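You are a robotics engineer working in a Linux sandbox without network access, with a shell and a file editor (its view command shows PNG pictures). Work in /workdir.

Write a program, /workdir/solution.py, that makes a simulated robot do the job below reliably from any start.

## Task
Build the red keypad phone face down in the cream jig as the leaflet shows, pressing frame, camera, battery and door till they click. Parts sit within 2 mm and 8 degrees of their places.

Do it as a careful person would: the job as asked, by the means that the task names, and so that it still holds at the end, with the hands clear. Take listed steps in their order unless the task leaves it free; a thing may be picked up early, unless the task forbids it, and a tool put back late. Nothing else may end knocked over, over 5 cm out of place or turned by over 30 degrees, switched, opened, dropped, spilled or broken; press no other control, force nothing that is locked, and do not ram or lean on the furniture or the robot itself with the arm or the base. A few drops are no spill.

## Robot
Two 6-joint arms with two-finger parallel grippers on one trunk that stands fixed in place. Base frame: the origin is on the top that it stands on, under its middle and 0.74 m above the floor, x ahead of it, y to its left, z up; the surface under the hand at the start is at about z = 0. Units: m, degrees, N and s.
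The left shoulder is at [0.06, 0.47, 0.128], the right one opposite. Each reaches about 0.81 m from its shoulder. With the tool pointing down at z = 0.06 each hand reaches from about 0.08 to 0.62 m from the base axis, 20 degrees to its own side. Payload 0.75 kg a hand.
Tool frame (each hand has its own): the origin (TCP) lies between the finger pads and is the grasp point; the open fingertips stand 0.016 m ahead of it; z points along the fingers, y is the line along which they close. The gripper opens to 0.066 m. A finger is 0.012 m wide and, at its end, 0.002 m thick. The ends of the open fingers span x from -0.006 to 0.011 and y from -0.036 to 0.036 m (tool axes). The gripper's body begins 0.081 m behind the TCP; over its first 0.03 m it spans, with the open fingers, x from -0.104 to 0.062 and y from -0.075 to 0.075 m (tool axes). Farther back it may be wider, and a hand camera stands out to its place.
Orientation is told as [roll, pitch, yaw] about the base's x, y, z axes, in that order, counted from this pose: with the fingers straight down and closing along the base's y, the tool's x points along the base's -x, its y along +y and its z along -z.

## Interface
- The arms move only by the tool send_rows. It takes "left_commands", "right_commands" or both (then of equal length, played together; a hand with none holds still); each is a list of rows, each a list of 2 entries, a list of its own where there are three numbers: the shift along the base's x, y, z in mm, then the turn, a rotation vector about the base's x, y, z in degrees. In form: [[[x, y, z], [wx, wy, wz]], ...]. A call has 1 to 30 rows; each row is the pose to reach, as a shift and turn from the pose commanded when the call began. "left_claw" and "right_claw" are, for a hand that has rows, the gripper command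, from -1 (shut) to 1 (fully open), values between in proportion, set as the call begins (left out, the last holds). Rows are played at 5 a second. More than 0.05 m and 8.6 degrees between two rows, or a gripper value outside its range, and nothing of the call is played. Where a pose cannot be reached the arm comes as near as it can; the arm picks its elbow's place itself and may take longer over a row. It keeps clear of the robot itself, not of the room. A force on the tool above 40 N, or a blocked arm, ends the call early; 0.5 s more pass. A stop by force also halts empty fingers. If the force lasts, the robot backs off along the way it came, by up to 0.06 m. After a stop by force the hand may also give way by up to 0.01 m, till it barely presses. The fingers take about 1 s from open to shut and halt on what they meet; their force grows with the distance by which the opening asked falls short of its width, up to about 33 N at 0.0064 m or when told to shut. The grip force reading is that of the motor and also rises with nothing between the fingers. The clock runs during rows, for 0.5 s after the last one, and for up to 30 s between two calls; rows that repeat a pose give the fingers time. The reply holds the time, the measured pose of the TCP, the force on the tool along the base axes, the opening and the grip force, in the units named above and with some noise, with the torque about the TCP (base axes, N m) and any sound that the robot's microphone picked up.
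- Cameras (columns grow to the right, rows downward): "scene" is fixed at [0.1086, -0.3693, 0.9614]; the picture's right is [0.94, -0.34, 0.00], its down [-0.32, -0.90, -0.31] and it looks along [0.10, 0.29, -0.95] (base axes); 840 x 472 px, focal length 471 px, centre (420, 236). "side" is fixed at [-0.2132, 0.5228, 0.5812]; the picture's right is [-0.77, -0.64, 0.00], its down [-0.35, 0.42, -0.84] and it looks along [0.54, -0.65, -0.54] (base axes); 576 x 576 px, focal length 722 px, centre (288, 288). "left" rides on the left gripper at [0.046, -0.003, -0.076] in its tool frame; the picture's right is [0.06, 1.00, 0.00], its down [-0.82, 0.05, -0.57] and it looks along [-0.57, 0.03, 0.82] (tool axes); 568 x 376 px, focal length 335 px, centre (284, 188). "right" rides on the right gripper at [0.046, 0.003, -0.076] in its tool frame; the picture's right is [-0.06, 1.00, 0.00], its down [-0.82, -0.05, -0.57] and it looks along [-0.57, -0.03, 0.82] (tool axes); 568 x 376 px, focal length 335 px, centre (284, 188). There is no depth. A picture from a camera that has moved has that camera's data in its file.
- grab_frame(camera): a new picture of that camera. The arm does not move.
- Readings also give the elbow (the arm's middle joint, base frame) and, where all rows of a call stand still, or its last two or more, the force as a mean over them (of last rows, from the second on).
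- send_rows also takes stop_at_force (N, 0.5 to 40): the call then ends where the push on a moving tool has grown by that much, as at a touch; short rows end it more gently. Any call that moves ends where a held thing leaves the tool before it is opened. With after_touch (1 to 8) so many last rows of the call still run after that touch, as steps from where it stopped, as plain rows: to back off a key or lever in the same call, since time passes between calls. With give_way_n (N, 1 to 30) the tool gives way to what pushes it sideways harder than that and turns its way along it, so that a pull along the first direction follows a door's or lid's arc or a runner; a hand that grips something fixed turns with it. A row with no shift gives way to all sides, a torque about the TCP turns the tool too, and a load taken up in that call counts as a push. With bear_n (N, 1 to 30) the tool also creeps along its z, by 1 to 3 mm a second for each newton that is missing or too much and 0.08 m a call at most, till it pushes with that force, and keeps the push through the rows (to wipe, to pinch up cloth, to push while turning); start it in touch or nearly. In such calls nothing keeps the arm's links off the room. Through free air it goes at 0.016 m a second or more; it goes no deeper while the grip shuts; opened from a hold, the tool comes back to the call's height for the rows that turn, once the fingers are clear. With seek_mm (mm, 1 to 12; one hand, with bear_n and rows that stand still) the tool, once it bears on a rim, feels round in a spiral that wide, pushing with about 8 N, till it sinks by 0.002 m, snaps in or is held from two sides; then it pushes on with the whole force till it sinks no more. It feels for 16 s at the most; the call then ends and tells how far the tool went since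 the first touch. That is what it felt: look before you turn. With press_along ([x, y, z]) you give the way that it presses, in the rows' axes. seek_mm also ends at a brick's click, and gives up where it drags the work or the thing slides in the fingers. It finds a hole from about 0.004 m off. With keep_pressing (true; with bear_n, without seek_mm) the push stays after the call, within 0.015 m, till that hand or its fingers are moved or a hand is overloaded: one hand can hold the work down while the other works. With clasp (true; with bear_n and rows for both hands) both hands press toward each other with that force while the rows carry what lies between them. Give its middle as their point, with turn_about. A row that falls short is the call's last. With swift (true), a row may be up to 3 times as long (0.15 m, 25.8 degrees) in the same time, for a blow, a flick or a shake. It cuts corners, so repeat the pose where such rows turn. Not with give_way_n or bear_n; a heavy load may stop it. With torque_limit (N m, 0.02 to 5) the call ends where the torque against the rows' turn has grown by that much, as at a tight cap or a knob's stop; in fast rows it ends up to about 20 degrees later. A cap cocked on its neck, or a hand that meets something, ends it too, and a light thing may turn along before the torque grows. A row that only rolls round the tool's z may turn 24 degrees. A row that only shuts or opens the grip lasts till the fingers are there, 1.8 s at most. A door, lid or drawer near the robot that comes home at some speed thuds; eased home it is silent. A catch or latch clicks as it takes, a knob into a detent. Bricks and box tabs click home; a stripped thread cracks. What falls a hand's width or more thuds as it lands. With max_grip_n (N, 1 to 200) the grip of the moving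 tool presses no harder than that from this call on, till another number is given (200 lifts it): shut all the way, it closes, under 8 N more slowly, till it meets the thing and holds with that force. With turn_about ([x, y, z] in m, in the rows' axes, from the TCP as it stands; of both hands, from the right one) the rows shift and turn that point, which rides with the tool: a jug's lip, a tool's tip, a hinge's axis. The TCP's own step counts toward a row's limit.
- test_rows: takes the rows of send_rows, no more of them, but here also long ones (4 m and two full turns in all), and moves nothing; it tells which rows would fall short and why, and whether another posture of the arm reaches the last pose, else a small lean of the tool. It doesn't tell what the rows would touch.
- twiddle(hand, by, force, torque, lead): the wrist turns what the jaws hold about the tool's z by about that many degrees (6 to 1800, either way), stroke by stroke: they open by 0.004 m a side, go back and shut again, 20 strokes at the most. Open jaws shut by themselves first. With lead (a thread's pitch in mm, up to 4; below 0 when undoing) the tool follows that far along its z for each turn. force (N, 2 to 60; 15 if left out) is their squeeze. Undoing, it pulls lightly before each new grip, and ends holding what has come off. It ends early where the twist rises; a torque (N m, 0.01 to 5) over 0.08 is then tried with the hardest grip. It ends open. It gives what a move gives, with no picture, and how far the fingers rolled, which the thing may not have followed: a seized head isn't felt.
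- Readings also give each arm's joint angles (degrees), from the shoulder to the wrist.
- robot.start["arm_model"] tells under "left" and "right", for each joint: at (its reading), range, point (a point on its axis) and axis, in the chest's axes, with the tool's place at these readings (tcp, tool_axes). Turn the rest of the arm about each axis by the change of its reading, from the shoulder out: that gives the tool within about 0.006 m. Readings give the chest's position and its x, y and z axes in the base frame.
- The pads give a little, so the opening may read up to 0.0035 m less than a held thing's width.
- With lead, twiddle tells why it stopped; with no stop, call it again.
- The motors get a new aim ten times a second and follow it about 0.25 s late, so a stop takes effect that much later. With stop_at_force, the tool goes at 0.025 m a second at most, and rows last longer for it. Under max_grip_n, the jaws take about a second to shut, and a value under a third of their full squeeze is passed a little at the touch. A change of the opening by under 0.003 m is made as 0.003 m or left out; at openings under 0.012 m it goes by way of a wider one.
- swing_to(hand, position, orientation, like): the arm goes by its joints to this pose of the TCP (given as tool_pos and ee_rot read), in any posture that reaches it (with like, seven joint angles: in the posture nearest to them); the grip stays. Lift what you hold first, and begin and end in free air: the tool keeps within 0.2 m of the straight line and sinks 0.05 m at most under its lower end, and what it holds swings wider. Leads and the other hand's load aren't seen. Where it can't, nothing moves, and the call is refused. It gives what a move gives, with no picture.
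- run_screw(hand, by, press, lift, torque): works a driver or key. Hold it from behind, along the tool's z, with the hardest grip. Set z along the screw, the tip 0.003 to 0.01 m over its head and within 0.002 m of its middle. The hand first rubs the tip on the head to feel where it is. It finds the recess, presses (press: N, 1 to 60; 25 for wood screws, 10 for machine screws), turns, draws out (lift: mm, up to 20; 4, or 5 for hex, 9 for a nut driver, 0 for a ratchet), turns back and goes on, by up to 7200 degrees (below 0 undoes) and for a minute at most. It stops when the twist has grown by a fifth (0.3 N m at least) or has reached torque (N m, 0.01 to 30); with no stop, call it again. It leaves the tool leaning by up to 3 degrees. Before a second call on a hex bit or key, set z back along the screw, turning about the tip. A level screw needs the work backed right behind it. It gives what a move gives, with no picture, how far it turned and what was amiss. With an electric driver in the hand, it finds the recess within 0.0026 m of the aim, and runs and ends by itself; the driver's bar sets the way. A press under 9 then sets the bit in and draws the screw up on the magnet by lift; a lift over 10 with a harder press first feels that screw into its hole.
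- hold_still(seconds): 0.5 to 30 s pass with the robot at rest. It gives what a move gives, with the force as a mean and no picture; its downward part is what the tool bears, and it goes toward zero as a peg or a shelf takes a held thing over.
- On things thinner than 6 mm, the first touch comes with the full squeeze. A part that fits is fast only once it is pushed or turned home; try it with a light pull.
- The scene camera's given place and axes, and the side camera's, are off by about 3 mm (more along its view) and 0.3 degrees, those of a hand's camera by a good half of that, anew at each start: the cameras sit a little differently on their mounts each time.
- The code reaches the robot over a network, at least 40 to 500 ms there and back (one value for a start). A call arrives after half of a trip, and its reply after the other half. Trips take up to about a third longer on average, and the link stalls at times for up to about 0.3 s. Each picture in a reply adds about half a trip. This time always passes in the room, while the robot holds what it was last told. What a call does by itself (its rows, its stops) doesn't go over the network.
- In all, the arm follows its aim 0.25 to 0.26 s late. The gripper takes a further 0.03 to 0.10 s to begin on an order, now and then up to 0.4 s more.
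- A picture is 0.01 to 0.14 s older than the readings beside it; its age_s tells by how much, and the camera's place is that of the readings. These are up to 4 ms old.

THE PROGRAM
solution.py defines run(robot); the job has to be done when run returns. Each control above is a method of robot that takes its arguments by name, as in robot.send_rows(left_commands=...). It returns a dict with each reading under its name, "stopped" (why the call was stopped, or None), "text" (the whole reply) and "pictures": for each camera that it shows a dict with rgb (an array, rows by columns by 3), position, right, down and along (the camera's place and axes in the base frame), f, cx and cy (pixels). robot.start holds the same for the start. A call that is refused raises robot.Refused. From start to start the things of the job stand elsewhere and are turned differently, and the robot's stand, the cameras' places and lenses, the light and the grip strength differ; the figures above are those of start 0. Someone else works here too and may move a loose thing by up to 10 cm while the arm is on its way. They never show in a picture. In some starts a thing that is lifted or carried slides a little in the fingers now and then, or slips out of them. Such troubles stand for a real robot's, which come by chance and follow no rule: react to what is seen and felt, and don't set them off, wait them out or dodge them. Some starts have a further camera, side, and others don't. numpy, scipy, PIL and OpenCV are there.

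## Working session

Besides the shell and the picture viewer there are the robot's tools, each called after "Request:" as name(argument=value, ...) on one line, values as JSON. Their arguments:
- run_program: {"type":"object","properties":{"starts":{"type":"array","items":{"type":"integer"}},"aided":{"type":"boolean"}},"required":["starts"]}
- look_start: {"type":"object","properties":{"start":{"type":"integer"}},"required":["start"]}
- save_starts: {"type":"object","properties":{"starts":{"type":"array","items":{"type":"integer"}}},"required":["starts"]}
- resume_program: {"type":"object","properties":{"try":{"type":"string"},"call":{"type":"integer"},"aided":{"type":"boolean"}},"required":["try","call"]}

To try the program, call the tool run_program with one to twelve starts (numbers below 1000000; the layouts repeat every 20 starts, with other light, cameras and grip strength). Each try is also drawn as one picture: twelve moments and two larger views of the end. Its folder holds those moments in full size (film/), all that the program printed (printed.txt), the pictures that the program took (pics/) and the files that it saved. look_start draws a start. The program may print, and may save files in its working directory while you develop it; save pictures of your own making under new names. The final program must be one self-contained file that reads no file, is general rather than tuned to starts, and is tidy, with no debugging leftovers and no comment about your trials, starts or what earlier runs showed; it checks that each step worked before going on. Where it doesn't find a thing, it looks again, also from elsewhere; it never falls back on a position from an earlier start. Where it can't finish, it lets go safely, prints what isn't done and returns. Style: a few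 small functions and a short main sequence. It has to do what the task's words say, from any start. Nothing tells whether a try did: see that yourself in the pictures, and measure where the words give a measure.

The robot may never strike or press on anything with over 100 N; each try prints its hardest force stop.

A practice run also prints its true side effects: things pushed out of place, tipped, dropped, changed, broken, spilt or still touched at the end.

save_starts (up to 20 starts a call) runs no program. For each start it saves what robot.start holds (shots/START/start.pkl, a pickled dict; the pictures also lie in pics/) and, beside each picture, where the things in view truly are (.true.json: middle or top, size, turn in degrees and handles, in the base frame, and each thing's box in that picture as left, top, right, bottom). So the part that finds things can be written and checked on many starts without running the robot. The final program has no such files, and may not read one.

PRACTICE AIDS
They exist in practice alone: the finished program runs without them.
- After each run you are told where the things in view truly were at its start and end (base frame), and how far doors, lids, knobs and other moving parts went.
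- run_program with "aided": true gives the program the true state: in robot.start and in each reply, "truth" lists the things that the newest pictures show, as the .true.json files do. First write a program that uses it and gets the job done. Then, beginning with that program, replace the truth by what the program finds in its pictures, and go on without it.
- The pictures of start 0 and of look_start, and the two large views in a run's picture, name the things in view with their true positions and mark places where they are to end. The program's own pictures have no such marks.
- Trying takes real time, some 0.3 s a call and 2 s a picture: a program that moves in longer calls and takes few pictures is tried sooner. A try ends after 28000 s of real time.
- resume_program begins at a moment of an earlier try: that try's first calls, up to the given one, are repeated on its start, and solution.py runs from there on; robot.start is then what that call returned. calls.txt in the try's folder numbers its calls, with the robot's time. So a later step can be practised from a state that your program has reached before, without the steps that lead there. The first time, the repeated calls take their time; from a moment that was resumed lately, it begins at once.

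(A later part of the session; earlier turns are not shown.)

View /workdir/dev/a.png

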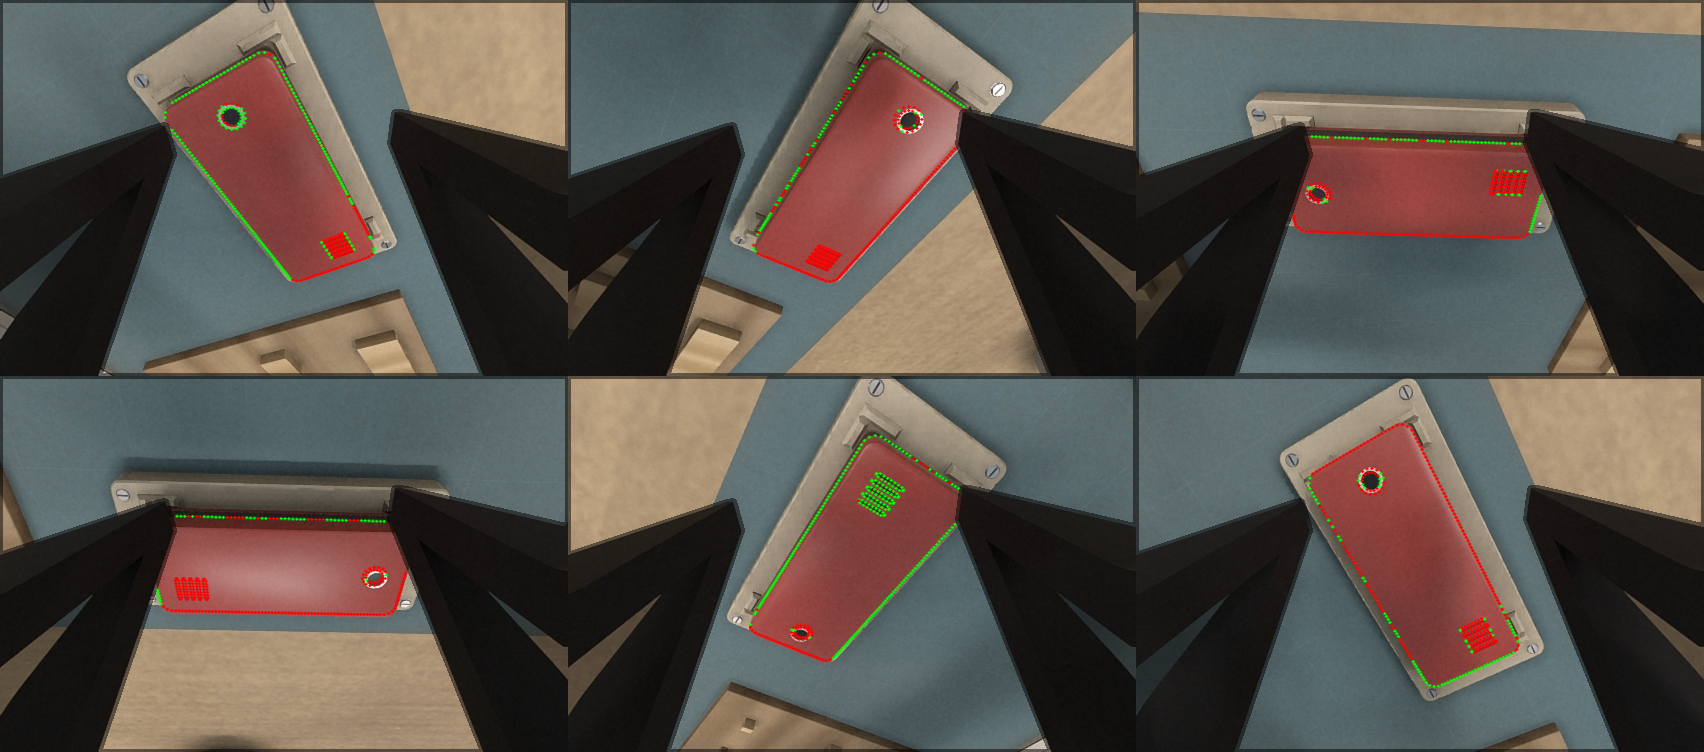

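```bash
cd /workdir; ls; ls dev src; wc -l src/*; cat src/a_geo.py src/b_vision.py
```

```text
dev
pics
runs
shots
solution.py
src
src_old1
src_old2
src_old3
src_old4
start0
dev:
D.pkl
Ts.pkl
a.png
b.png
base0.py
base1.py
cal.pkl
calcam.py
door_views.pkl
ed.py
f1.py
f2.py
gba.pkl
gba.py
hooks.py
hous.pkl
judge.py
k1.py
kin.py
lg.sh
lg2.sh
lg3.sh
lib.py
m1.py
m2.py
m3.py
m4.py
m5.py
m6.py
mk.py
mont.py
n1.py
n2.py
n3.py
n4.py
n5.py
n6.py
n7.py
o1.py
o2.py
o3.py
o4.py
o5.py
o6.py
o7.py
o8.py
o9.py
off.py
p1.py
p2.py
q1.py
q10.py
q11.py
q12.py
q13.py
q14.py
q15.py
q16.py
q17.py
q2.py
q3.py
q4.py
q5.py
q6.py
q7.py
q8.py
q9.py
r1.py
r10.py
r11.py
r12.py
r2.py
r3.py
r4.py
r5.py
r6.py
r7.py
r8.py
r9.py
s1.py
sheet.py
sheet0.png
sheet1.png
sheet2.png
sheet3.png
stats.py
t1.py
t2.py
t3.py
t4.py
t5.py
t6.py
top.py
tops.png
u1.py
u2.py
u3.py
u4.py
u5.py
u6.py
u7.py
u8.py
u9.py
vis.py
x1.py
x10.py
x2.py
x3.py
x4.py
x5.py
x6.py
x7.py
x8.py
x9.py
y1.py

src:
a_geo.py
b_vision.py
c_parts.py
d_arm.py
e_task.py
  111 src/a_geo.py
  161 src/b_vision.py
  111 src/c_parts.py
  286 src/d_arm.py
  505 src/e_task.py
 1174 total
"""Builds the keypad phone in its jig.  Lengths are in mm, poses are 4 x 4 matrices."""
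import contextlib
import copy
import functools
import itertools

import cv2
import numpy as np
from scipy.spatial.transform import Rotation

RAD = np.pi / 180


class Trouble(Exception):
    """A step that could not be done."""


class Setback(Exception):
    """Something went amiss that another attempt may mend."""


# ---------------------------------------------------------------- poses

def pose(place=(0, 0, 0), turn=np.eye(3)):
    T = np.eye(4)
    T[:3, :3], T[:3, 3] = turn, place
    return T


def flat(x=0, y=0, z=0, yaw=0):
    c, s = np.cos(yaw * RAD), np.sin(yaw * RAD)
    return pose((x, y, z), [[c, -s, 0], [s, c, 0], [0, 0, 1]])


def nudge(v):
    """Pose from a shift and a rotation vector in degrees."""
    return pose(v[:3], cv2.Rodrigues(np.array(v[3:6], float) * RAD)[0])


def gap(A, B):
    """Shift and rotation vector in degrees that lead from pose B to pose A."""
    turn = Rotation.from_matrix(A[:3, :3] @ B[:3, :3].T).as_rotvec(degrees=True)
    return np.r_[A[:3, 3] - B[:3, 3], turn]


def inv(T):
    return pose(-T[:3, 3] @ T[:3, :3], T[:3, :3].T)


def carry(T, points):
    return np.asarray(points, float) @ T[:3, :3].T + T[:3, 3]


def heading(T):
    return np.arctan2(T[1, 0], T[0, 0]) / RAD


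def raised(T, by):
    return flat(z=by) @ T


def wrap(angle, period=360):
    return (angle + period / 2) % period - period / 2


def norm(v):
    return np.linalg.norm(v, axis=-1)


# ---------------------------------------------------------------- edges of things
# An edge sample is a row: point, height of the point when its side faces the camera,
# direction along the edge (counter-clockwise), and the colour change from inside to outside.

LIGHTER, DARKER = (1, 1, 1), (-1, -1, -1)
FROM_RED, TO_RED, FROM_GOLD, FROM_BLUE = (-1, 1, .3), (1, -.5, -.5), (-.6, -1, .6), (1, .3, -.6)


def samples(points, directions, change, foot=None):
    change = np.tile(np.array(change) / norm(change), (len(points), 1))
    low = points[:, 2] if foot is None else np.full(len(points), foot)
    return np.c_[points, low, directions / norm(directions)[:, None], change]


def line(a, b, change, foot=None, count=None):
    a, b = np.array(a, float), np.array(b, float)
    count = count or max(2, round(norm(b - a) / 1.6))
    steps = (np.arange(count)[:, None] + .5) / count
    return samples(a + (b - a) * steps, np.tile(b - a, (count, 1)), change, foot)


def disc(x, y, z, radius, change, foot=None, count=16):
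    a = (np.arange(count) + .5) * 2 * np.pi / count
    c, s = np.cos(a), np.sin(a)
    return samples(np.c_[x + radius * c, y + radius * s, z + 0 * a], np.c_[-s, c, 0 * a], change, foot)


def panel(x, y, z, length, width, change, corner=.6, foot=None):
    a, b, c = length / 2, width / 2, corner
    sides = [((c - a, -b), (a - c, -b)), ((a, c - b), (a, b - c)), ((a - c, b), (c - a, b)), ((-a, b - c), (-a, c - b))]
    rows = [line((x + p[0], y + p[1], z), (x + q[0], y + q[1], z), change, foot) for p, q in sides]
    if corner > 3:
        ring = disc(x, y, z, corner, change, foot)
        ring[:, :2] += np.sign(ring[:, :2] - (x, y)) * (a - c, b - c)
        rows.append(ring)
    return np.vstack(rows)



def moved(edges, T):
    points = carry(T, edges[:, :3])
    return np.c_[points, edges[:, 3] + points[:, 2] - edges[:, 2], edges[:, 4:7] @ T[:3, :3].T, edges[:, 7:]]


# ---------------------------------------------------------------- seeing

def camera_pose(picture):
    axes = np.transpose([picture["right"], picture["down"], picture["along"]])
    return pose(1000 * np.array(picture["position"]), Rotation.from_matrix(axes).as_matrix())


class View:
    """A picture, the pose of its camera, and the pixels in which nothing is in the way."""

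    def __init__(self, picture):
        self.image = cv2.GaussianBlur(np.asarray(picture["rgb"], "f4") / 255, (0, 0), .5)
        self.focal, self.centre = picture["f"], np.array([picture["cx"], picture["cy"]]) - .5
        self.pose = camera_pose(picture)
        self.clear = np.zeros(self.image.shape[:2], "f4")
        self.clear[3:-3, 3:-3] = 1

    def pixels(self, seen):
        """Pixels of points that are given in the camera's axes."""
        return seen[..., :2] / np.maximum(seen[..., 2:], 1) * self.focal + self.centre

    def without(self, *bodies):
        """This view, blind to what lies behind convex bodies given by their corners."""
        view = copy.copy(self)
        view.clear = self.clear.copy()
        for corners in bodies:
            outline = cv2.convexHull(np.int32(np.round(self.pixels(carry(inv(self.pose), corners)))))
            cv2.fillConvexPoly(view.clear, outline, 0)
            cv2.polylines(view.clear, [outline], True, 0, 5)
        return view


def lookup(image, pixels, how=cv2.INTER_CUBIC):
    return cv2.remap(image, np.float32(pixels), None, how)


def facing(edges, eye):
    """The edge points as they show from a place: a side that faces it shows its foot."""
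    near = (eye[0] - edges[:, 0]) * edges[:, 5] > (eye[1] - edges[:, 1]) * edges[:, 4]
    return np.c_[edges[:, :2], np.where(near, edges[:, 3], edges[:, 2])]


def trace(view, edges, T, reach):
    """Looks across each edge of a thing at T, in the camera's axes, for its colour change.

    Gives the offsets in pixels, their slopes with the thing's pose, and which are shown and found."""
    points = facing(edges, inv(T)[:3, 3])
    seen = carry(T, points)
    at = view.pixels(seen)
    along = view.pixels(carry(T, points + .1 * edges[:, 4:7])) - at
    along /= norm(along)[:, None] + 1e-9
    across = along[:, ::-1] * (-1, 1)
    steps = np.arange(-reach - 1, reach + 1.01, .25)
    strip = at[:, None] + across[:, None] * steps[:, None]
    colours = sum(lookup(view.image, strip + k * along[:, None]) for k in (-.8, 0, .8)) / 3
    level = np.einsum("nsc,nc->ns", colours, edges[:, 7:])
    rise = level[:, 4:] - level[:, :-4]
    a, b, c, steps = rise[:, :-2], rise[:, 1:-1], rise[:, 2:], steps[3:-3]
    merit = b * (b >= a) * (b > c) * np.exp(-(steps / reach) ** 2)
    best = np.arange(len(edges)), merit.argmax(1)
    offset = steps[best[1]] + np.clip((a - c)[best] / (2 * (a - 2 * b + c)[best] - 1e-9), -.5, .5) / 4
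    shown = (lookup(view.clear, at[None], cv2.INTER_LINEAR)[0] > .99) & (seen[:, 2] > 20)
    slope = np.c_[across * view.focal, -np.sum(across * (at - view.centre), 1)] / seen[:, 2:] @ T[:3, :3]
    faint = np.clip(.05 * colours.mean((1, 2)), .006, .015)
    return offset, np.c_[slope, np.cross(points, slope) * RAD], shown, shown & (merit[best] > faint)


def local_gap(A, B):
    return gap(inv(B) @ A, np.eye(4))


class Sighting:
    """The pose of a thing in one view, fitted to its edges from a guess with a known spread."""

    def __init__(self, view, edges, guess, spread, reaches=(4, 3, 2, 1.5, 1.5)):
        start = T = inv(view.pose) @ guess
        prior = np.diag(1. / np.square(spread))
        for reach in reaches:
            offset, slope, shown, found = trace(view, edges, T, reach)
            step = np.zeros(6)
            for _ in range(5):
                weight = found / (1 + ((offset - slope @ step) / max(.5, .3 * reach)) ** 2) ** 2 * 4
                firm, pull = slope.T * weight @ slope, slope.T * weight @ offset
                step = np.linalg.solve(firm + prior, pull - prior @ local_gap(T, start))
            T = T @ nudge(step)
        self.seen, self.pose = T, view.pose @ T
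        self.shown = shown.mean()
        self.score = np.sum(found & (abs(offset - slope @ step) < .7)) / max(shown.sum(), 16)
        ray = inv(T)[:3, 3] / np.ptp(edges[:, :2], axis=0).max()
        doubt = np.diag([.13, .13, .13, .08, .08, .04]) ** 2
        doubt[:3, :3] += np.outer(ray, ray) * .2 ** 2
        soften = np.linalg.inv(np.eye(6) + firm @ doubt)
        self.firm, self.pull = soften @ firm, soften @ (pull - firm @ step)


def adjust(sightings, predict, spread):
    """The unknowns, each about 0 within its spread, with which predict() best gives the sightings."""
    def misses(x):
        return np.array([local_gap(T, s.seen) for T, s in zip(predict(x), sightings)])

    x, prior = np.zeros(len(spread)), np.diag(1. / np.square(spread))
    for _ in range(4):
        miss = misses(x)
        slopes = np.stack([(misses(x + d) - miss) / .01 for d in .01 * np.eye(len(x))], -1)
        firm = prior + sum(J.T @ s.firm @ J for J, s in zip(slopes, sightings))
        pull = sum(J.T @ (s.pull - s.firm @ m) for J, m, s in zip(slopes, miss, sightings))
        x = x + np.linalg.solve(firm, pull - prior @ x)
    return x


def likeness(view, pixels, colour):
    """1 at the pixels that are hidden or may show that colour in some light or under a sheen, less at the others."""
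    due, shown = np.float32(np.log(np.add(colour, .04))), lookup(view.image, pixels, cv2.INTER_LINEAR)
    like = shown.max(-1) > .8
    for sheen in (0, np.maximum(0, shown.min(-1, keepdims=True) - min(colour))):
        off = np.log(shown - sheen + .04) - due
        bright = off.mean(-1, keepdims=True)
        like |= (abs(bright[..., 0]) < .9) & (norm(off - bright) < .15 + .35 * norm(due - due.mean()))
    return .2 + .8 * np.maximum(like, 1 - lookup(view.clear, pixels, cv2.INTER_LINEAR))


def search(view, edges, near, radius, sweep=360, spots=None, colour=None):
    """Slides and turns a thing's edges, and spots of its colour, over the plane of the pose near.
    Gives the best score and pose."""
    size, level = norm(edges[:, :2]).max(), np.median(edges[:, 2])
    eye = (inv(near) @ view.pose)[:3, 3]
    cell = max(norm(eye) / view.focal, size / 45, radius / 250)
    count, rim = int(radius / cell), int(1.3 * size / cell) + 4
    axis = cell * np.arange(-count - rim, count + rim + 1)
    ground = np.stack([*np.meshgrid(axis, axis), np.full((len(axis),) * 2, level)], -1)
    at = view.pixels(carry(inv(view.pose) @ near, ground))
    blur = .5 * cell * view.focal / norm(eye)
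    plan, clear = lookup(cv2.GaussianBlur(view.image, (0, 0), blur), at), lookup(view.clear, at, cv2.INTER_LINEAR)

    @functools.cache
    def response(change, way):
        shade = plan @ np.float32(change)
        gx, gy = cv2.Sobel(shade, -1, 1, 0, scale=1 / 8), cv2.Sobel(shade, -1, 0, 1, scale=1 / 8)
        steep = np.hypot(gx, gy) + 1e-6
        agree = (gx * float(np.cos(way * np.pi / 8)) + gy * float(np.sin(way * np.pi / 8))) / steep
        return cv2.GaussianBlur(agree * agree * agree * steep / (steep + .015) * clear, (0, 0), .6)

    def window(image, point):
        u, v = np.int32(np.clip(np.round(point[:2] / cell), -rim, rim)) + rim
        return image[v:v + 2 * count + 1, u:u + 2 * count + 1]

    edges, like, best = edges[::len(edges) // 250 + 1], colour and likeness(view, at, colour), (-1, near)
    turns = int(sweep * RAD * size / cell / 1.5) + 1
    for yaw in sweep * ((np.arange(turns) + .5) / turns - .5):
        points = carry(flat(yaw=yaw), facing(edges, carry(flat(yaw=-yaw), eye)))
        points += (eye - points) * (level - points[:, 2:]) / (eye[2] - points[:, 2:])
        ways = np.round((np.arctan2(-edges[:, 4], edges[:, 5]) + yaw * RAD) * 8 / np.pi) % 16
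        total = sum(window(response(tuple(c), way), point) for point, way, c in zip(points, ways, edges[:, 7:]))
        if colour:
            total *= sum(window(like, point) for point in carry(flat(yaw=yaw), spots)) / len(spots)
        _, top, _, (u, v) = cv2.minMaxLoc(total / len(edges))
        if top > best[0]:
            best = top, near @ flat(cell * (u - count), cell * (v - count), 0, yaw)
    return best
```

```bash
cd /workdir; cat src/c_parts.py src/d_arm.py
```

```text
# ---------------------------------------------------------------- the kit
# A thing's origin is the middle of its underside (the jig's: of its top); x points to the phone's top end.

REST, TABLE, JIG_TOP = 16, 0, 12


class Thing:
    def __init__(self, name, size, colour, edges, period=360):
        """The colour is that of its spots; the period is the turn after which it looks the same."""
        self.name, self.size, self.colour, self.period = name, np.array(size, float), colour, period
        self.edges, self.long = np.vstack(edges), size[0] > 20
        self.marks = self.edges if self.long else np.vstack(edges[1:])    # edges that show against any ground
        grid = itertools.product((-1, 0, 1), (-1, 1) if size[0] > 100 else (-1, -.45, .45, 1), [1])
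        self.spots = np.array(list(grid)) * self.size * ((.38, .38, 1) if size[1] > 20 else (.11, .11, 1))
        self.base, self.fitted, self.offset = None, False, np.eye(4)      # the offset is its pose on its seat
        self.pose = self.first = None    # where it was last seen, and where it was first taken from
        self.looks = 0                   # how often it was looked for
        self.post = None                 # its place on the small parts' rest
        self.hides = ()                  # the loose parts that it covers

    @property
    def built(self):
        """Its pose on the jig."""
        return self.base.built @ self.seat @ self.offset if self.base else np.eye(4)

    def corners(self, T):
        return carry(T, np.array(list(itertools.product((-.5, .5), (-.5, .5), (0, 1)))) * self.size)

    def propped(self, T):
        """Whether at T it lies on its own post."""
        return T[2, 3] > REST - 2.5 and (self.first is None or norm(gap(T, self.first)[:2]) < 4)

    def match(self, view, near, radius, sweep=360):
        return search(view, self.edges, near, radius, min(sweep, self.period), self.spots, self.colour)

    def goes(self, base, seat, rim, tips, top, grip=9, click=0):
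        """Its seat on another thing, and the height over it at which all is clear of the seat's rim and
        catches; how high on it the fingertips hold it, and how hard; how high its middle is, where they
        press it; and how far it stands proud till it is clicked in."""
        self.base, self.seat, self.rim, self.click = base, flat(*seat), rim, click
        self.tips, self.top, self.grip = tips, top, grip
        return self


def board_outline(z=1):
    corners = [(-44, -21.4), (47.5, -21.4), (47.5, -16), (53, -16), (53, 16), (47.5, 16), (47.5, 21.4),
               (-44, 21.4), (-44, 16), (-53, 16), (-53, -16), (-44, -16)]
    return [line((*a, z), (*b, z), (1, -1, .45), 0) for a, b in zip(corners, corners[1:] + corners[:1])]


def kit():
    """The jig, and the parts in the leaflet's order."""
    three, gold_edge = (-1, 0, 1), (-1, -.8, -.2)
    pale, gold, yellow = (.6, .61, .59), (.5, .42, .22), (.65, .55, .14)
    jig = Thing("jig", (146, 70, 4), None, [
        panel(0, 0, 0, 146, 70, (-1, -.6, -.3), 5.2),
        *(disc(67.5 * i, 29 * j, 1, 2.85, (1, 0, -1), count=12) for i in (-1, 1) for j in (-1, 1))], 180)
    housing = Thing("front housing", (112, 48, 5), (.3, .11, .1), [
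        panel(0, 0, 4.2, 111.8, 47.9, FROM_RED, 5.5, 1.5), panel(21.9, 0, 2.2, 37.9, 30.9, TO_RED),
        *(panel(7.7 * i - 37.6, 11.35 * j + .15, 2.2, 6.25, 10, TO_RED, 1.5) for i in range(5) for j in three)])
    display = Thing("display", (41, 34, 2.7), pale, [
        panel(0, 0, 2.8, 41, 34, DARKER, 1.5, .3), line((-19, -9, 2.8), (-9, -9, 2.8), (0, .5, 1)),
        line((-7.85, -8, 2.8), (-7.85, 8, 2.8), (0, .5, 1)), line((-9, 9, 2.8), (-19, 9, 2.8), (0, .5, 1))])
    keymat = Thing("keymat", (40, 36.2, 2.7), pale, [
        panel(0, 0, 2.5, 40.2, 36.3, DARKER, 2), disc(14.65, 0, 2.95, 5, (1, 1, .5)),
        *(disc(7.7 * i - 15.65, 11.35 * j, 3.05, 1.3, LIGHTER, count=6) for i in range(4) for j in three)])
    microphone = Thing("microphone", (8, 8, 3), gold, [
        panel(0, 0, 2.85, 8, 8, FROM_BLUE, 1.2, .55), disc(0, 0, 3.2, 2.2, (-1, -.2, 1))], 90)
    earpiece = Thing("earpiece", (7, 12, 3), gold, [
        panel(0, 0, 2.7, 7, 12, (1, .7, .3), 1.2, .45), panel(0, 0, 3.2, 4.7, 8.35, gold_edge, .3)], 180)
    board = Thing("circuit board", (106, 42.8, 2.4), (.25, .37, .28), [
        *board_outline(), panel(22.2, 0, 2.4, 28.15, 38.25, DARKER), panel(-19, 0, 1.9, 14, 16, (0, 1, 0), foot=1),
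        panel(-49.5, 0, 2.6, 6.05, 8.1, DARKER)])
    frame = Thing("middle frame", (112, 48, 7), (.17, .17, .18), [
        panel(0, 0, 6.05, 111.8, 47.7, LIGHTER, 5.5, .3), panel(0, 0, 7.5, 29.7, 19.7, DARKER, 2),
        *(panel(3 * i - 5, 2.53 * j, 6.25, 3.3, 1.5, gold_edge, .3) for i in (-1, 1) for j in three),
        *(disc(26.4, 9.45 + 3.5 * j, 9.3, 1, gold_edge, count=4) for j in three)])
    camera = Thing("camera", (9, 9, 5), (.17, .21, .35), [
        panel(0, 0, 3.9, 9, 9, (.6, 1, -.5), .8, .5), disc(0, 0, 6, 1.76, (1, .7, -1.7), count=24)], 90)
    motor = Thing("vibration motor", (10, 10, 3), yellow, [
        disc(0, 0, 2.85, 4.93, (-.5, -.8, -1), count=20), disc(0, 0, 3.2, 3.32, (-.2, 0, 1))], 0)
    speaker = Thing("loudspeaker", (17.8, 17.8, 4.5), pale, [
        disc(0, 0, 3.5, 8.95, (1, .7, .3), .75, 28), disc(0, 0, 4.6, 6, DARKER, count=24)], 0)
    sim = Thing("SIM card", (25, 15, .8), yellow, [
        panel(0, 0, .8, 25, 15, FROM_GOLD, 2.9, 0), panel(-8.56, 0, .8, 5, 13, FROM_BLUE)])
    battery = Thing("battery", (53, 34, 4.6), pale, [
        panel(-2.35, 0, 4.5, 48.45, 34, DARKER), line((26.5, -16, 4.5), (26.5, 3, 4.5), (1, .6, 0), 0),
        *(panel(25, 9.5 + 3.5 * j, 5, 3.25, 2.35, gold_edge, .4) for j in three)])
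    door = Thing("battery door", (112, 48, 7.5), (.48, .21, .19), [
        panel(0, 0, 5.8, 112, 48, FROM_RED, 5.5, 0), disc(42, 0, 6.85, 5.2, (0, -1, -1)),
        disc(42, 0, 6.85, 3.65, LIGHTER), *(panel(3.03 * i - 45.7, -9, 7.45, 1.4, 12, TO_RED, .3) for i in range(5))])
    for part, post in ((earpiece, (-50, -82)), (microphone, (0, -82)), (camera, (50, -82)), (speaker, (-50, -8)),
                       (motor, (5, -8)), (sim, (55, -8)), (battery, (0, 70))):
        part.post = flat(*post)
    board.hides, door.hides = (display, keymat, microphone), (motor, speaker)
    return jig, [
        housing.goes(jig, (0, 0, 0), rim=4, tips=.3, top=4.2, grip=14),
        display.goes(housing, (22, 0, 1.85), rim=2.9, tips=-.9, top=3.3),
        keymat.goes(housing, (-22, 0, 1.75), rim=3, tips=-.6, top=3.5, grip=6),
        microphone.goes(housing, (-49, 0, 1.7), rim=3, tips=-.9, top=3.5),
        earpiece.goes(housing, (49, 0, 1.7), rim=3, tips=-.9, top=3.5),
        board.goes(housing, (0, 0, 5.9), rim=2, tips=-1.1, top=1),
        frame.goes(housing, (0, 0, 4), rim=7, tips=1.8, top=6, grip=16, click=1),
        camera.goes(frame, (42, 0, 6), rim=3, tips=-.9, top=6, click=2),
        motor.goes(frame, (-41, 12, 6), rim=3, tips=-.7, top=3),
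        speaker.goes(frame, (-41, -9, 6), rim=3, tips=-.5, top=4.6),
        sim.goes(frame, (0, 0, 5.9), rim=2.2, tips=-1.1, top=.6, grip=5),
        battery.goes(frame, (0, 0, 7.4), rim=7, tips=-.6, top=4.6, grip=14, click=1.2),
        door.goes(frame, (0, 0, 6), rim=7, tips=1.5, top=7.5, grip=14, click=2)]


# ---------------------------------------------------------------- an arm
# The hand's origin lies between the ends of the fingers.  With the fingers straight down its z is up,
# they close along its y, and its camera rides on the -x side.

HAND = pose((3.4, 0, 16), np.diag([-1., 1, -1]))
JOINTS = [0, 1, 3, 4, 5, 6]
OPEN, CRUISE, TOE = 66, 42, 4.85
SPRINGS = np.array([43, 265, 227, 10.4, 37, 10.4]) * RAD    # N m a degree
# How far the command lies from a joint that turns down (row 0) or up (row 1), for its load.
PLAY = np.array([[-.36, -1.65, -1.15, -.1, -.15, -.25], [.38, -.3, -.05, .1, .15, .25]])
BLADE = np.array([(-TOE, -.1, 0), (TOE, -.1, 0), (30, 6.9, 69), (-TOE, 2, 0), (-14.5, 22.9, 48)])
KNUCKLE = np.array([(-16, 9, 46), (-16, 60, 46), (33, 6, 66), (33, 60, 66)])
BULK = np.array([(x, y, z) for x, w, z in ((0, 38, 0), (-62, 75, 97), (107, 75, 97)) for y in (-w, w)])


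def finger(points, opening, side):
    return (points + (0, opening / 2, 0)) * (1, side, 1)


def finger_edges(opening):
    rows = []
    for side in (1, -1):
        toe, heel, root, corner, ridge = finger(BLADE, opening, side)
        for a, b, count in ((toe, heel, 10), (heel, .7 * root + .3 * heel, 20), (.6 * ridge + .4 * corner, corner, 14)):
            rows.append(line(*(a, b)[::side], LIGHTER, count=count)[1:-1])
    return np.vstack(rows)


def lowest(T, opening=0):
    """The height of the fingertips' lowest corner, for a hand at T."""
    return T[2, 3] - TOE * abs(T[2, 0]) - opening / 2 * abs(T[2, 1])


def cruising(T):
    """A pose of the hand, raised till the open fingers clear all that lies about."""
    return raised(T, max(0, CRUISE - lowest(T, OPEN)))


class Arm:
    """Joint angles are as the motors read them.  error holds what the six joints, the camera's mount
    (shift and turn) and the lean of the arm's foot are off by."""

    def __init__(self, robot, side):
        self.robot, self.side, self.sign = robot, side, 1 if side == "left" else -1
        model, chest = robot.start["arm_model"][side], np.array(robot.start["chest position"])
        self.q = self.home = np.array(model["at"])[JOINTS]
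        self.limits = np.array(model["range"])[JOINTS].T
        self.points = 1000 * (np.array(model["point"])[JOINTS] + chest)
        self.axes = np.array(model["axis"])[JOINTS]
        self.axes /= norm(self.axes)[:, None]
        turn = Rotation.from_matrix(np.transpose(model["tool_axes"])).as_matrix()
        self.end = pose(1000 * (model["tcp"] + chest), turn) @ HAND
        self.mount = inv(self.end) @ camera_pose(robot.start["pictures"][side])
        self.error, self.play, self.pitches, self.clicks = np.zeros(14), PLAY.copy(), [], 0
        self.read(robot.start)
        self.command = self.q + self.play.mean(0) * self.load(self.q)

    def chain(self, q):
        """The hand's pose at these joint angles, and its shift and turn for a degree of each."""
        T, points, axes = np.eye(4), [], []
        for point, axis, angle in zip(self.points, self.axes, q - self.home):
            points.append(carry(T, point))
            axes.append(T[:3, :3] @ axis)
            turn = cv2.Rodrigues(axis * angle * RAD)[0]
            T = T @ pose(point - turn @ point, turn)
        T = T @ self.end
        return T, np.c_[np.cross(axes, T[:3, 3] - points) * RAD, axes].T

    def invert(self, T, q):
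        for _ in range(30):
            now, J = self.chain(q)
            miss = gap(T, now)
            if abs(miss).max() < .002:
                break
            step = np.linalg.solve(J.T @ J + .003 * np.eye(6), J.T @ miss)
            q = np.clip(q + step * min(1, 20 / abs(step).max()), *self.limits)
        return q

    def foot(self, error):
        return nudge((*self.points[0], *error[12:], 0)) @ pose(-self.points[0])

    def hand_at(self, q, error=None):
        error = self.error if error is None else error
        return self.foot(error) @ self.chain(q + error[:6])[0]

    def camera_at(self, q, error):
        return self.hand_at(q, error) @ self.mount @ nudge(error[6:12])

    @property
    def hand(self):
        return self.hand_at(self.q)

    def bearing(self, place):
        return np.arctan2(*(place[:2] - self.points[0, :2])[::-1]) / RAD

    def joints(self, T):
        """The joint angles for a pose of the hand, or None where it is out of easy reach."""
        bearing, T = self.bearing(T[:3, 3]), inv(self.foot(self.error)) @ T
        q = self.invert(T, np.array([-self.sign * bearing, 10, 90, 0, 80, self.sign * wrap(heading(T) - bearing)]))
        fits = norm(gap(T, self.chain(q)[0])) < .1 and 25 < q[2] < 160 and 15 < q[4] < 121 and abs(q[5]) < 165
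        return q - self.error[:6] if fits else None

    def intrusion(self, T):
        """How far a hand at T reaches toward the pole in the robot's middle, its own shoulder and the leaflet."""
        points, wrist = carry(T, np.vstack([BULK, (BULK[2:] + BULK[[3, 5, 2, 4]]) / 2])), carry(T, (0, 0, 70))
        across = abs(wrap(heading(T) - self.bearing(wrist), 180))
        return (3 * max(0, np.max(70 - norm(points[:, :2])))
                + 3 * max(0, 150 + .38 * across - norm(wrist[:2] - self.points[0, :2]))
                + max(0, np.max(points[:, 0] - 440 - .45 * points[:, 2])) / 2)

    def load(self, q):
        upper = self.points[2] - self.points[1]
        elbow = 306 * np.sin(np.arctan2(norm(upper[:2]), upper[2]) + (q[1] - self.home[1]) * RAD)
        reach = norm(self.hand_at(q)[:2, 3] - self.points[0, :2])
        return np.array([1, max(reach, 200) / 400, np.clip((reach - elbow) / 300, .6, 1.1), 1, 1, 1])

    def read(self, reply):
        self.reply, key = reply, self.side + "_"
        turn = Rotation.from_euler("xyz", reply[key + "ee_rot"], degrees=True).as_matrix() @ HAND[:3, :3]
        T = pose(1000 * np.array(reply[key + "tool_pos"]), turn) @ HAND
        q = np.array(reply[key + "joint angles"])[JOINTS]
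        now, J = self.chain(q)
        self.q = q + np.linalg.solve(J.T @ J + np.eye(6), J.T @ gap(T, now))
        self.opening = 1000 * reply[key + "gripper_width"]
        self.clicks += any("heard" in line and ("snap" in line or "click" in line) for line in reply["text"].split("\n"))

    def send(self, path, opening=None, **options):
        """Plays hand poses, as the motors would read them."""
        if opening is not None:
            options[self.side + "_claw"] = float(np.clip(2 * opening / OPEN - 1, -1, 1))
        for first in range(0, len(path), 30):
            part, start = path[first:first + 30], self.chain(self.command)[0] @ inv(HAND)
            rows = [gap(T @ inv(HAND), start).reshape(2, 3).tolist() for T in part]
            self.read(self.robot.send_rows(**{self.side + "_commands": rows}, **options))
            if self.reply["stopped"]:
                self.command = self.q
                raise Setback(self.reply["stopped"])
            self.command = self.invert(part[-1], self.q)

    def leg(self, start, end, pace):
        """Poses between two sets of joint angles, eased at both ends and never sagging below the line."""
        low, high = self.chain(start)[0][2, 3], self.chain(end)[0][2, 3]
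        for count in itertools.count(1):
            shares = np.cumsum(np.minimum(np.minimum(np.arange(count) + 1, count - np.arange(count)), 2.5))
            path = [self.chain(start)[0]]
            for share in shares / shares[-1]:
                T = self.chain(start + share * (end - start))[0]
                path.append(raised(T, max(0, low + share * (high - low) - T[2, 3])))
            steps = np.array([gap(a, b) for a, b in zip(path, path[1:])])
            if norm(steps[:, :3]).max() < pace and norm(steps[:, 3:]).max() < 8:
                return path[1:]

    def drive(self, *waypoints, pace=40, rest=0, opening=None):
        """Goes through sets of joint angles, leading each joint by what friction and weight hold it back."""
        path, q, command, self.pitches = [], self.q, self.command, []
        for goal in waypoints:
            lead = np.where(goal > q, self.play[1], self.play[0]) * self.load(goal)
            aim = np.where(abs(goal - q) > .012, goal + lead, command)
            path += self.leg(command, aim, pace)
            q, command = goal, aim
        self.send(path + path[-1:] * rest, opening)

    def travel(self, goal, opening=None):
        """Up, over and down to a pose of the hand."""
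        ends = [self.hand, goal]
        if norm(gap(*ends)[:2]) > 15 or norm(gap(*ends)[3:]) > 10:
            ends = [cruising(T) for T in ends if lowest(T, OPEN) < CRUISE - 5] + [goal]
        else:
            ends = [goal]
        if self.joints(goal) is None:
            raise Trouble("a place is out of the %s arm's reach" % self.side)
        self.drive(*(q for q in map(self.joints, ends) if q is not None), rest=1, opening=opening)
        if norm(gap(self.hand, goal)[:2]) > 9 or norm(gap(self.hand, goal)[3:]) > 5:
            self.anchor()

    def near(self, goal, length, within, height, sag=0):
        """Whether the ends of a thing of that length in the hand are so near to where they should be."""
        x, y, z, *turn = gap(self.hand, goal)
        x, y = abs(carry(flat(yaw=-heading(goal)), (x, y, 0))[:2])
        beside = max(x, y + length / 2 * RAD * abs(turn[2]))
        return beside < within and -height - sag < z < height and np.abs(turn).max() < 1.2

    def settle(self, goal, length, within, height, sag=0, tries=24):
        """Works the hand near to a pose.

        The motors' aim scatters whenever it changes, most when the hand is told to turn.  So the hand is
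        turned first, and then shifted by short pushes, between which friction holds the joints."""
        for attempt in range(tries):
            if self.near(goal, length, within, height, sag):
                return True
            miss = abs(gap(self.hand, goal))
            if attempt > 2 and miss.max() > 9:
                raise Setback("the arm does not follow")
            skew = length / 2 * RAD * miss[5]
            if not self.pitches or skew > .8 * within or miss[3:].max() > 1 or miss[:3].max() > 5:
                self.turn(goal)
            else:
                self.push(goal[:3, 3], within - skew, height)
        return False

    def turn(self, goal):
        aim = self.invert(inv(self.foot(self.error)) @ goal, self.q + self.error[:6]) - self.error[:6]
        play = self.play * self.load(aim)
        hold = aim + play.mean(0)
        lead = np.where(abs(aim - self.q) > .25, aim + np.where(aim > self.q, play[1], play[0]), hold)
        lead[5] = aim[5] + np.sign(aim - self.q)[5] * .7
        self.send(self.leg(self.command, lead, 8) + [self.chain(hold)[0]] * 4)
        self.pitches = [hold[1] + hold[2] + self.q[4]]

    def push(self, place, within, height):
        """One push toward a place, with the hand's commanded turn, and so its pitch, kept as it is."""
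        q, play, pitch = self.q, (self.play * self.load(self.q))[:, :3], np.mean(self.pitches[-4:])
        J, miss = self.chain(q)[1][:3], place - self.hand[:3, 3]
        slack = pitch - q[4] - np.sum((q[:3] + play.mean(0))[1:])
        waist, wrist = np.linalg.solve(J[:2, [0, 4]], miss[:2])
        if abs(miss[2]) < .8 * height and abs(slack - wrist) < .35:
            step, share = np.array([waist, 0, 0]), np.array([0, .6, .4])
            hold = q[:3] + step + play.mean(0) + share * (slack - wrist)
            pulse = hold - share * .2 * np.sign(wrist) * (abs(wrist) * 3.8 > .6 * within)
        else:
            step = np.linalg.solve(J[:, :3] - np.outer(J[:, 4], (0, 1, 1)), miss - slack * J[:, 4])
            hold = q[:3] + step + play.mean(0)
            pulse = hold - (0, 0, .25 * np.sign(step[1]))
        needed, way = abs(step) > (.09 * within, .03, .1), np.int32(step > 0)
        pulse = np.where(needed, q[:3] + step + play[way, range(3)], pulse)
        turn, kept = self.chain(self.command)[0][:3, :3], self.pitches
        self.send([pose(self.chain(np.r_[a, q[3], pitch - a[1] - a[2], q[5]])[0][:3, 3], turn)
                   for a in (pulse, pulse, hold, hold)])
        short = step - (self.q - q)[:3]
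        stuck = short * step > .75 * step ** 2
        self.play[way, range(3)] += needed * np.clip(.35 * short + .04 * np.sign(short) * stuck, -.08, .08)
        self.play = np.clip(self.play, PLAY - .25, PLAY + .25)
        self.pitches = kept + [hold[1] + hold[2] + self.q[4] + .12 * np.tanh(2.5 * np.sum((pulse - hold)[1:]))]

    def bear(self, q, force, rows=6):
        """Winds up the joints' springs so that the fingertips, at these joint angles, exert that force."""
        wound = self.chain(q + self.error[:6])[1][:3].T @ force / RAD / 1000 / SPRINGS
        play = self.play * self.load(q)
        aim = q + wound + play.mean(0) + np.tanh(wound / .05) * (play[1] - play[0]) / 2
        start = self.command
        self.send([self.chain(start + share * (aim - start))[0] for share in np.arange(1, rows + 1) / rows])

    def drag(self, way, sink):
        """Draws what the fingertips bear on along a way, by a growing pull, till it is there or sinks so far."""
        start, unit, pull, done = self.hand, way / (norm(way) + 1e-9), .25, 0
        for _ in range(12 + int(norm(way) / 2)):
            ahead = unit * np.clip(norm(way) - done, 0, 2.5)
            self.bear(self.invert(flat(*ahead) @ self.chain(self.q)[0], self.q), (*pull * unit, -3), rows=2)
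            gone = gap(self.hand, start)
            pull, done = pull + .25 * (gone[:2] @ unit < done + 1), gone[:2] @ unit
            if done > norm(way) + 1 or gone[2] < -sink or pull > 2.8:
                break

    def lift(self, by=22, opening=None):
        self.drive(self.invert(raised(self.chain(self.q)[0], by), self.q), pace=10, rest=1, opening=opening)

    def fingers(self, opening, **options):
        self.send([self.chain(self.command)[0]], opening, **options)

    def look(self):
        view = View(self.robot.grab_frame(camera=self.side)["pictures"][self.side])
        view.pose = self.camera_at(self.q, self.error)
        hidden = [carry(self.hand, finger(body, self.opening, side)) for body in (BLADE, KNUCKLE) for side in (1, -1)]
        view.bare = view.without()
        return view.without(*hidden)

    def vantage(self, place, distance, yaw=0, pitch=0, roll=0):
        """The hand's pose from which its camera looks at a place; yaw counts from the arm's bearing."""
        turn = Rotation.from_euler("xyz", (roll, pitch, self.bearing(place) + yaw), degrees=True).as_matrix()
        return pose(place, turn) @ pose(-carry(self.mount, (0, 0, distance)))

    def anchor(self):
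        """Sets the robot's command, which it alters at a stop or near its own body, to the one kept here."""
        T = self.chain(self.command)[0]
        with contextlib.suppress(self.robot.Refused):
            self.read(self.robot.swing_to(
                hand=self.side, position=((T @ inv(HAND))[:3, 3] / 1000).tolist(),
                like=list(self.reply[self.side + "_joint angles"]),
                orientation=Rotation.from_matrix(T[:3, :3]).as_euler("xyz", degrees=True).tolist()))

    def park(self):
        """Draws back beside its own shoulder."""
        self.travel(flat(250, 390 * self.sign, 190, -20 * self.sign), OPEN)
        self.anchor()
```

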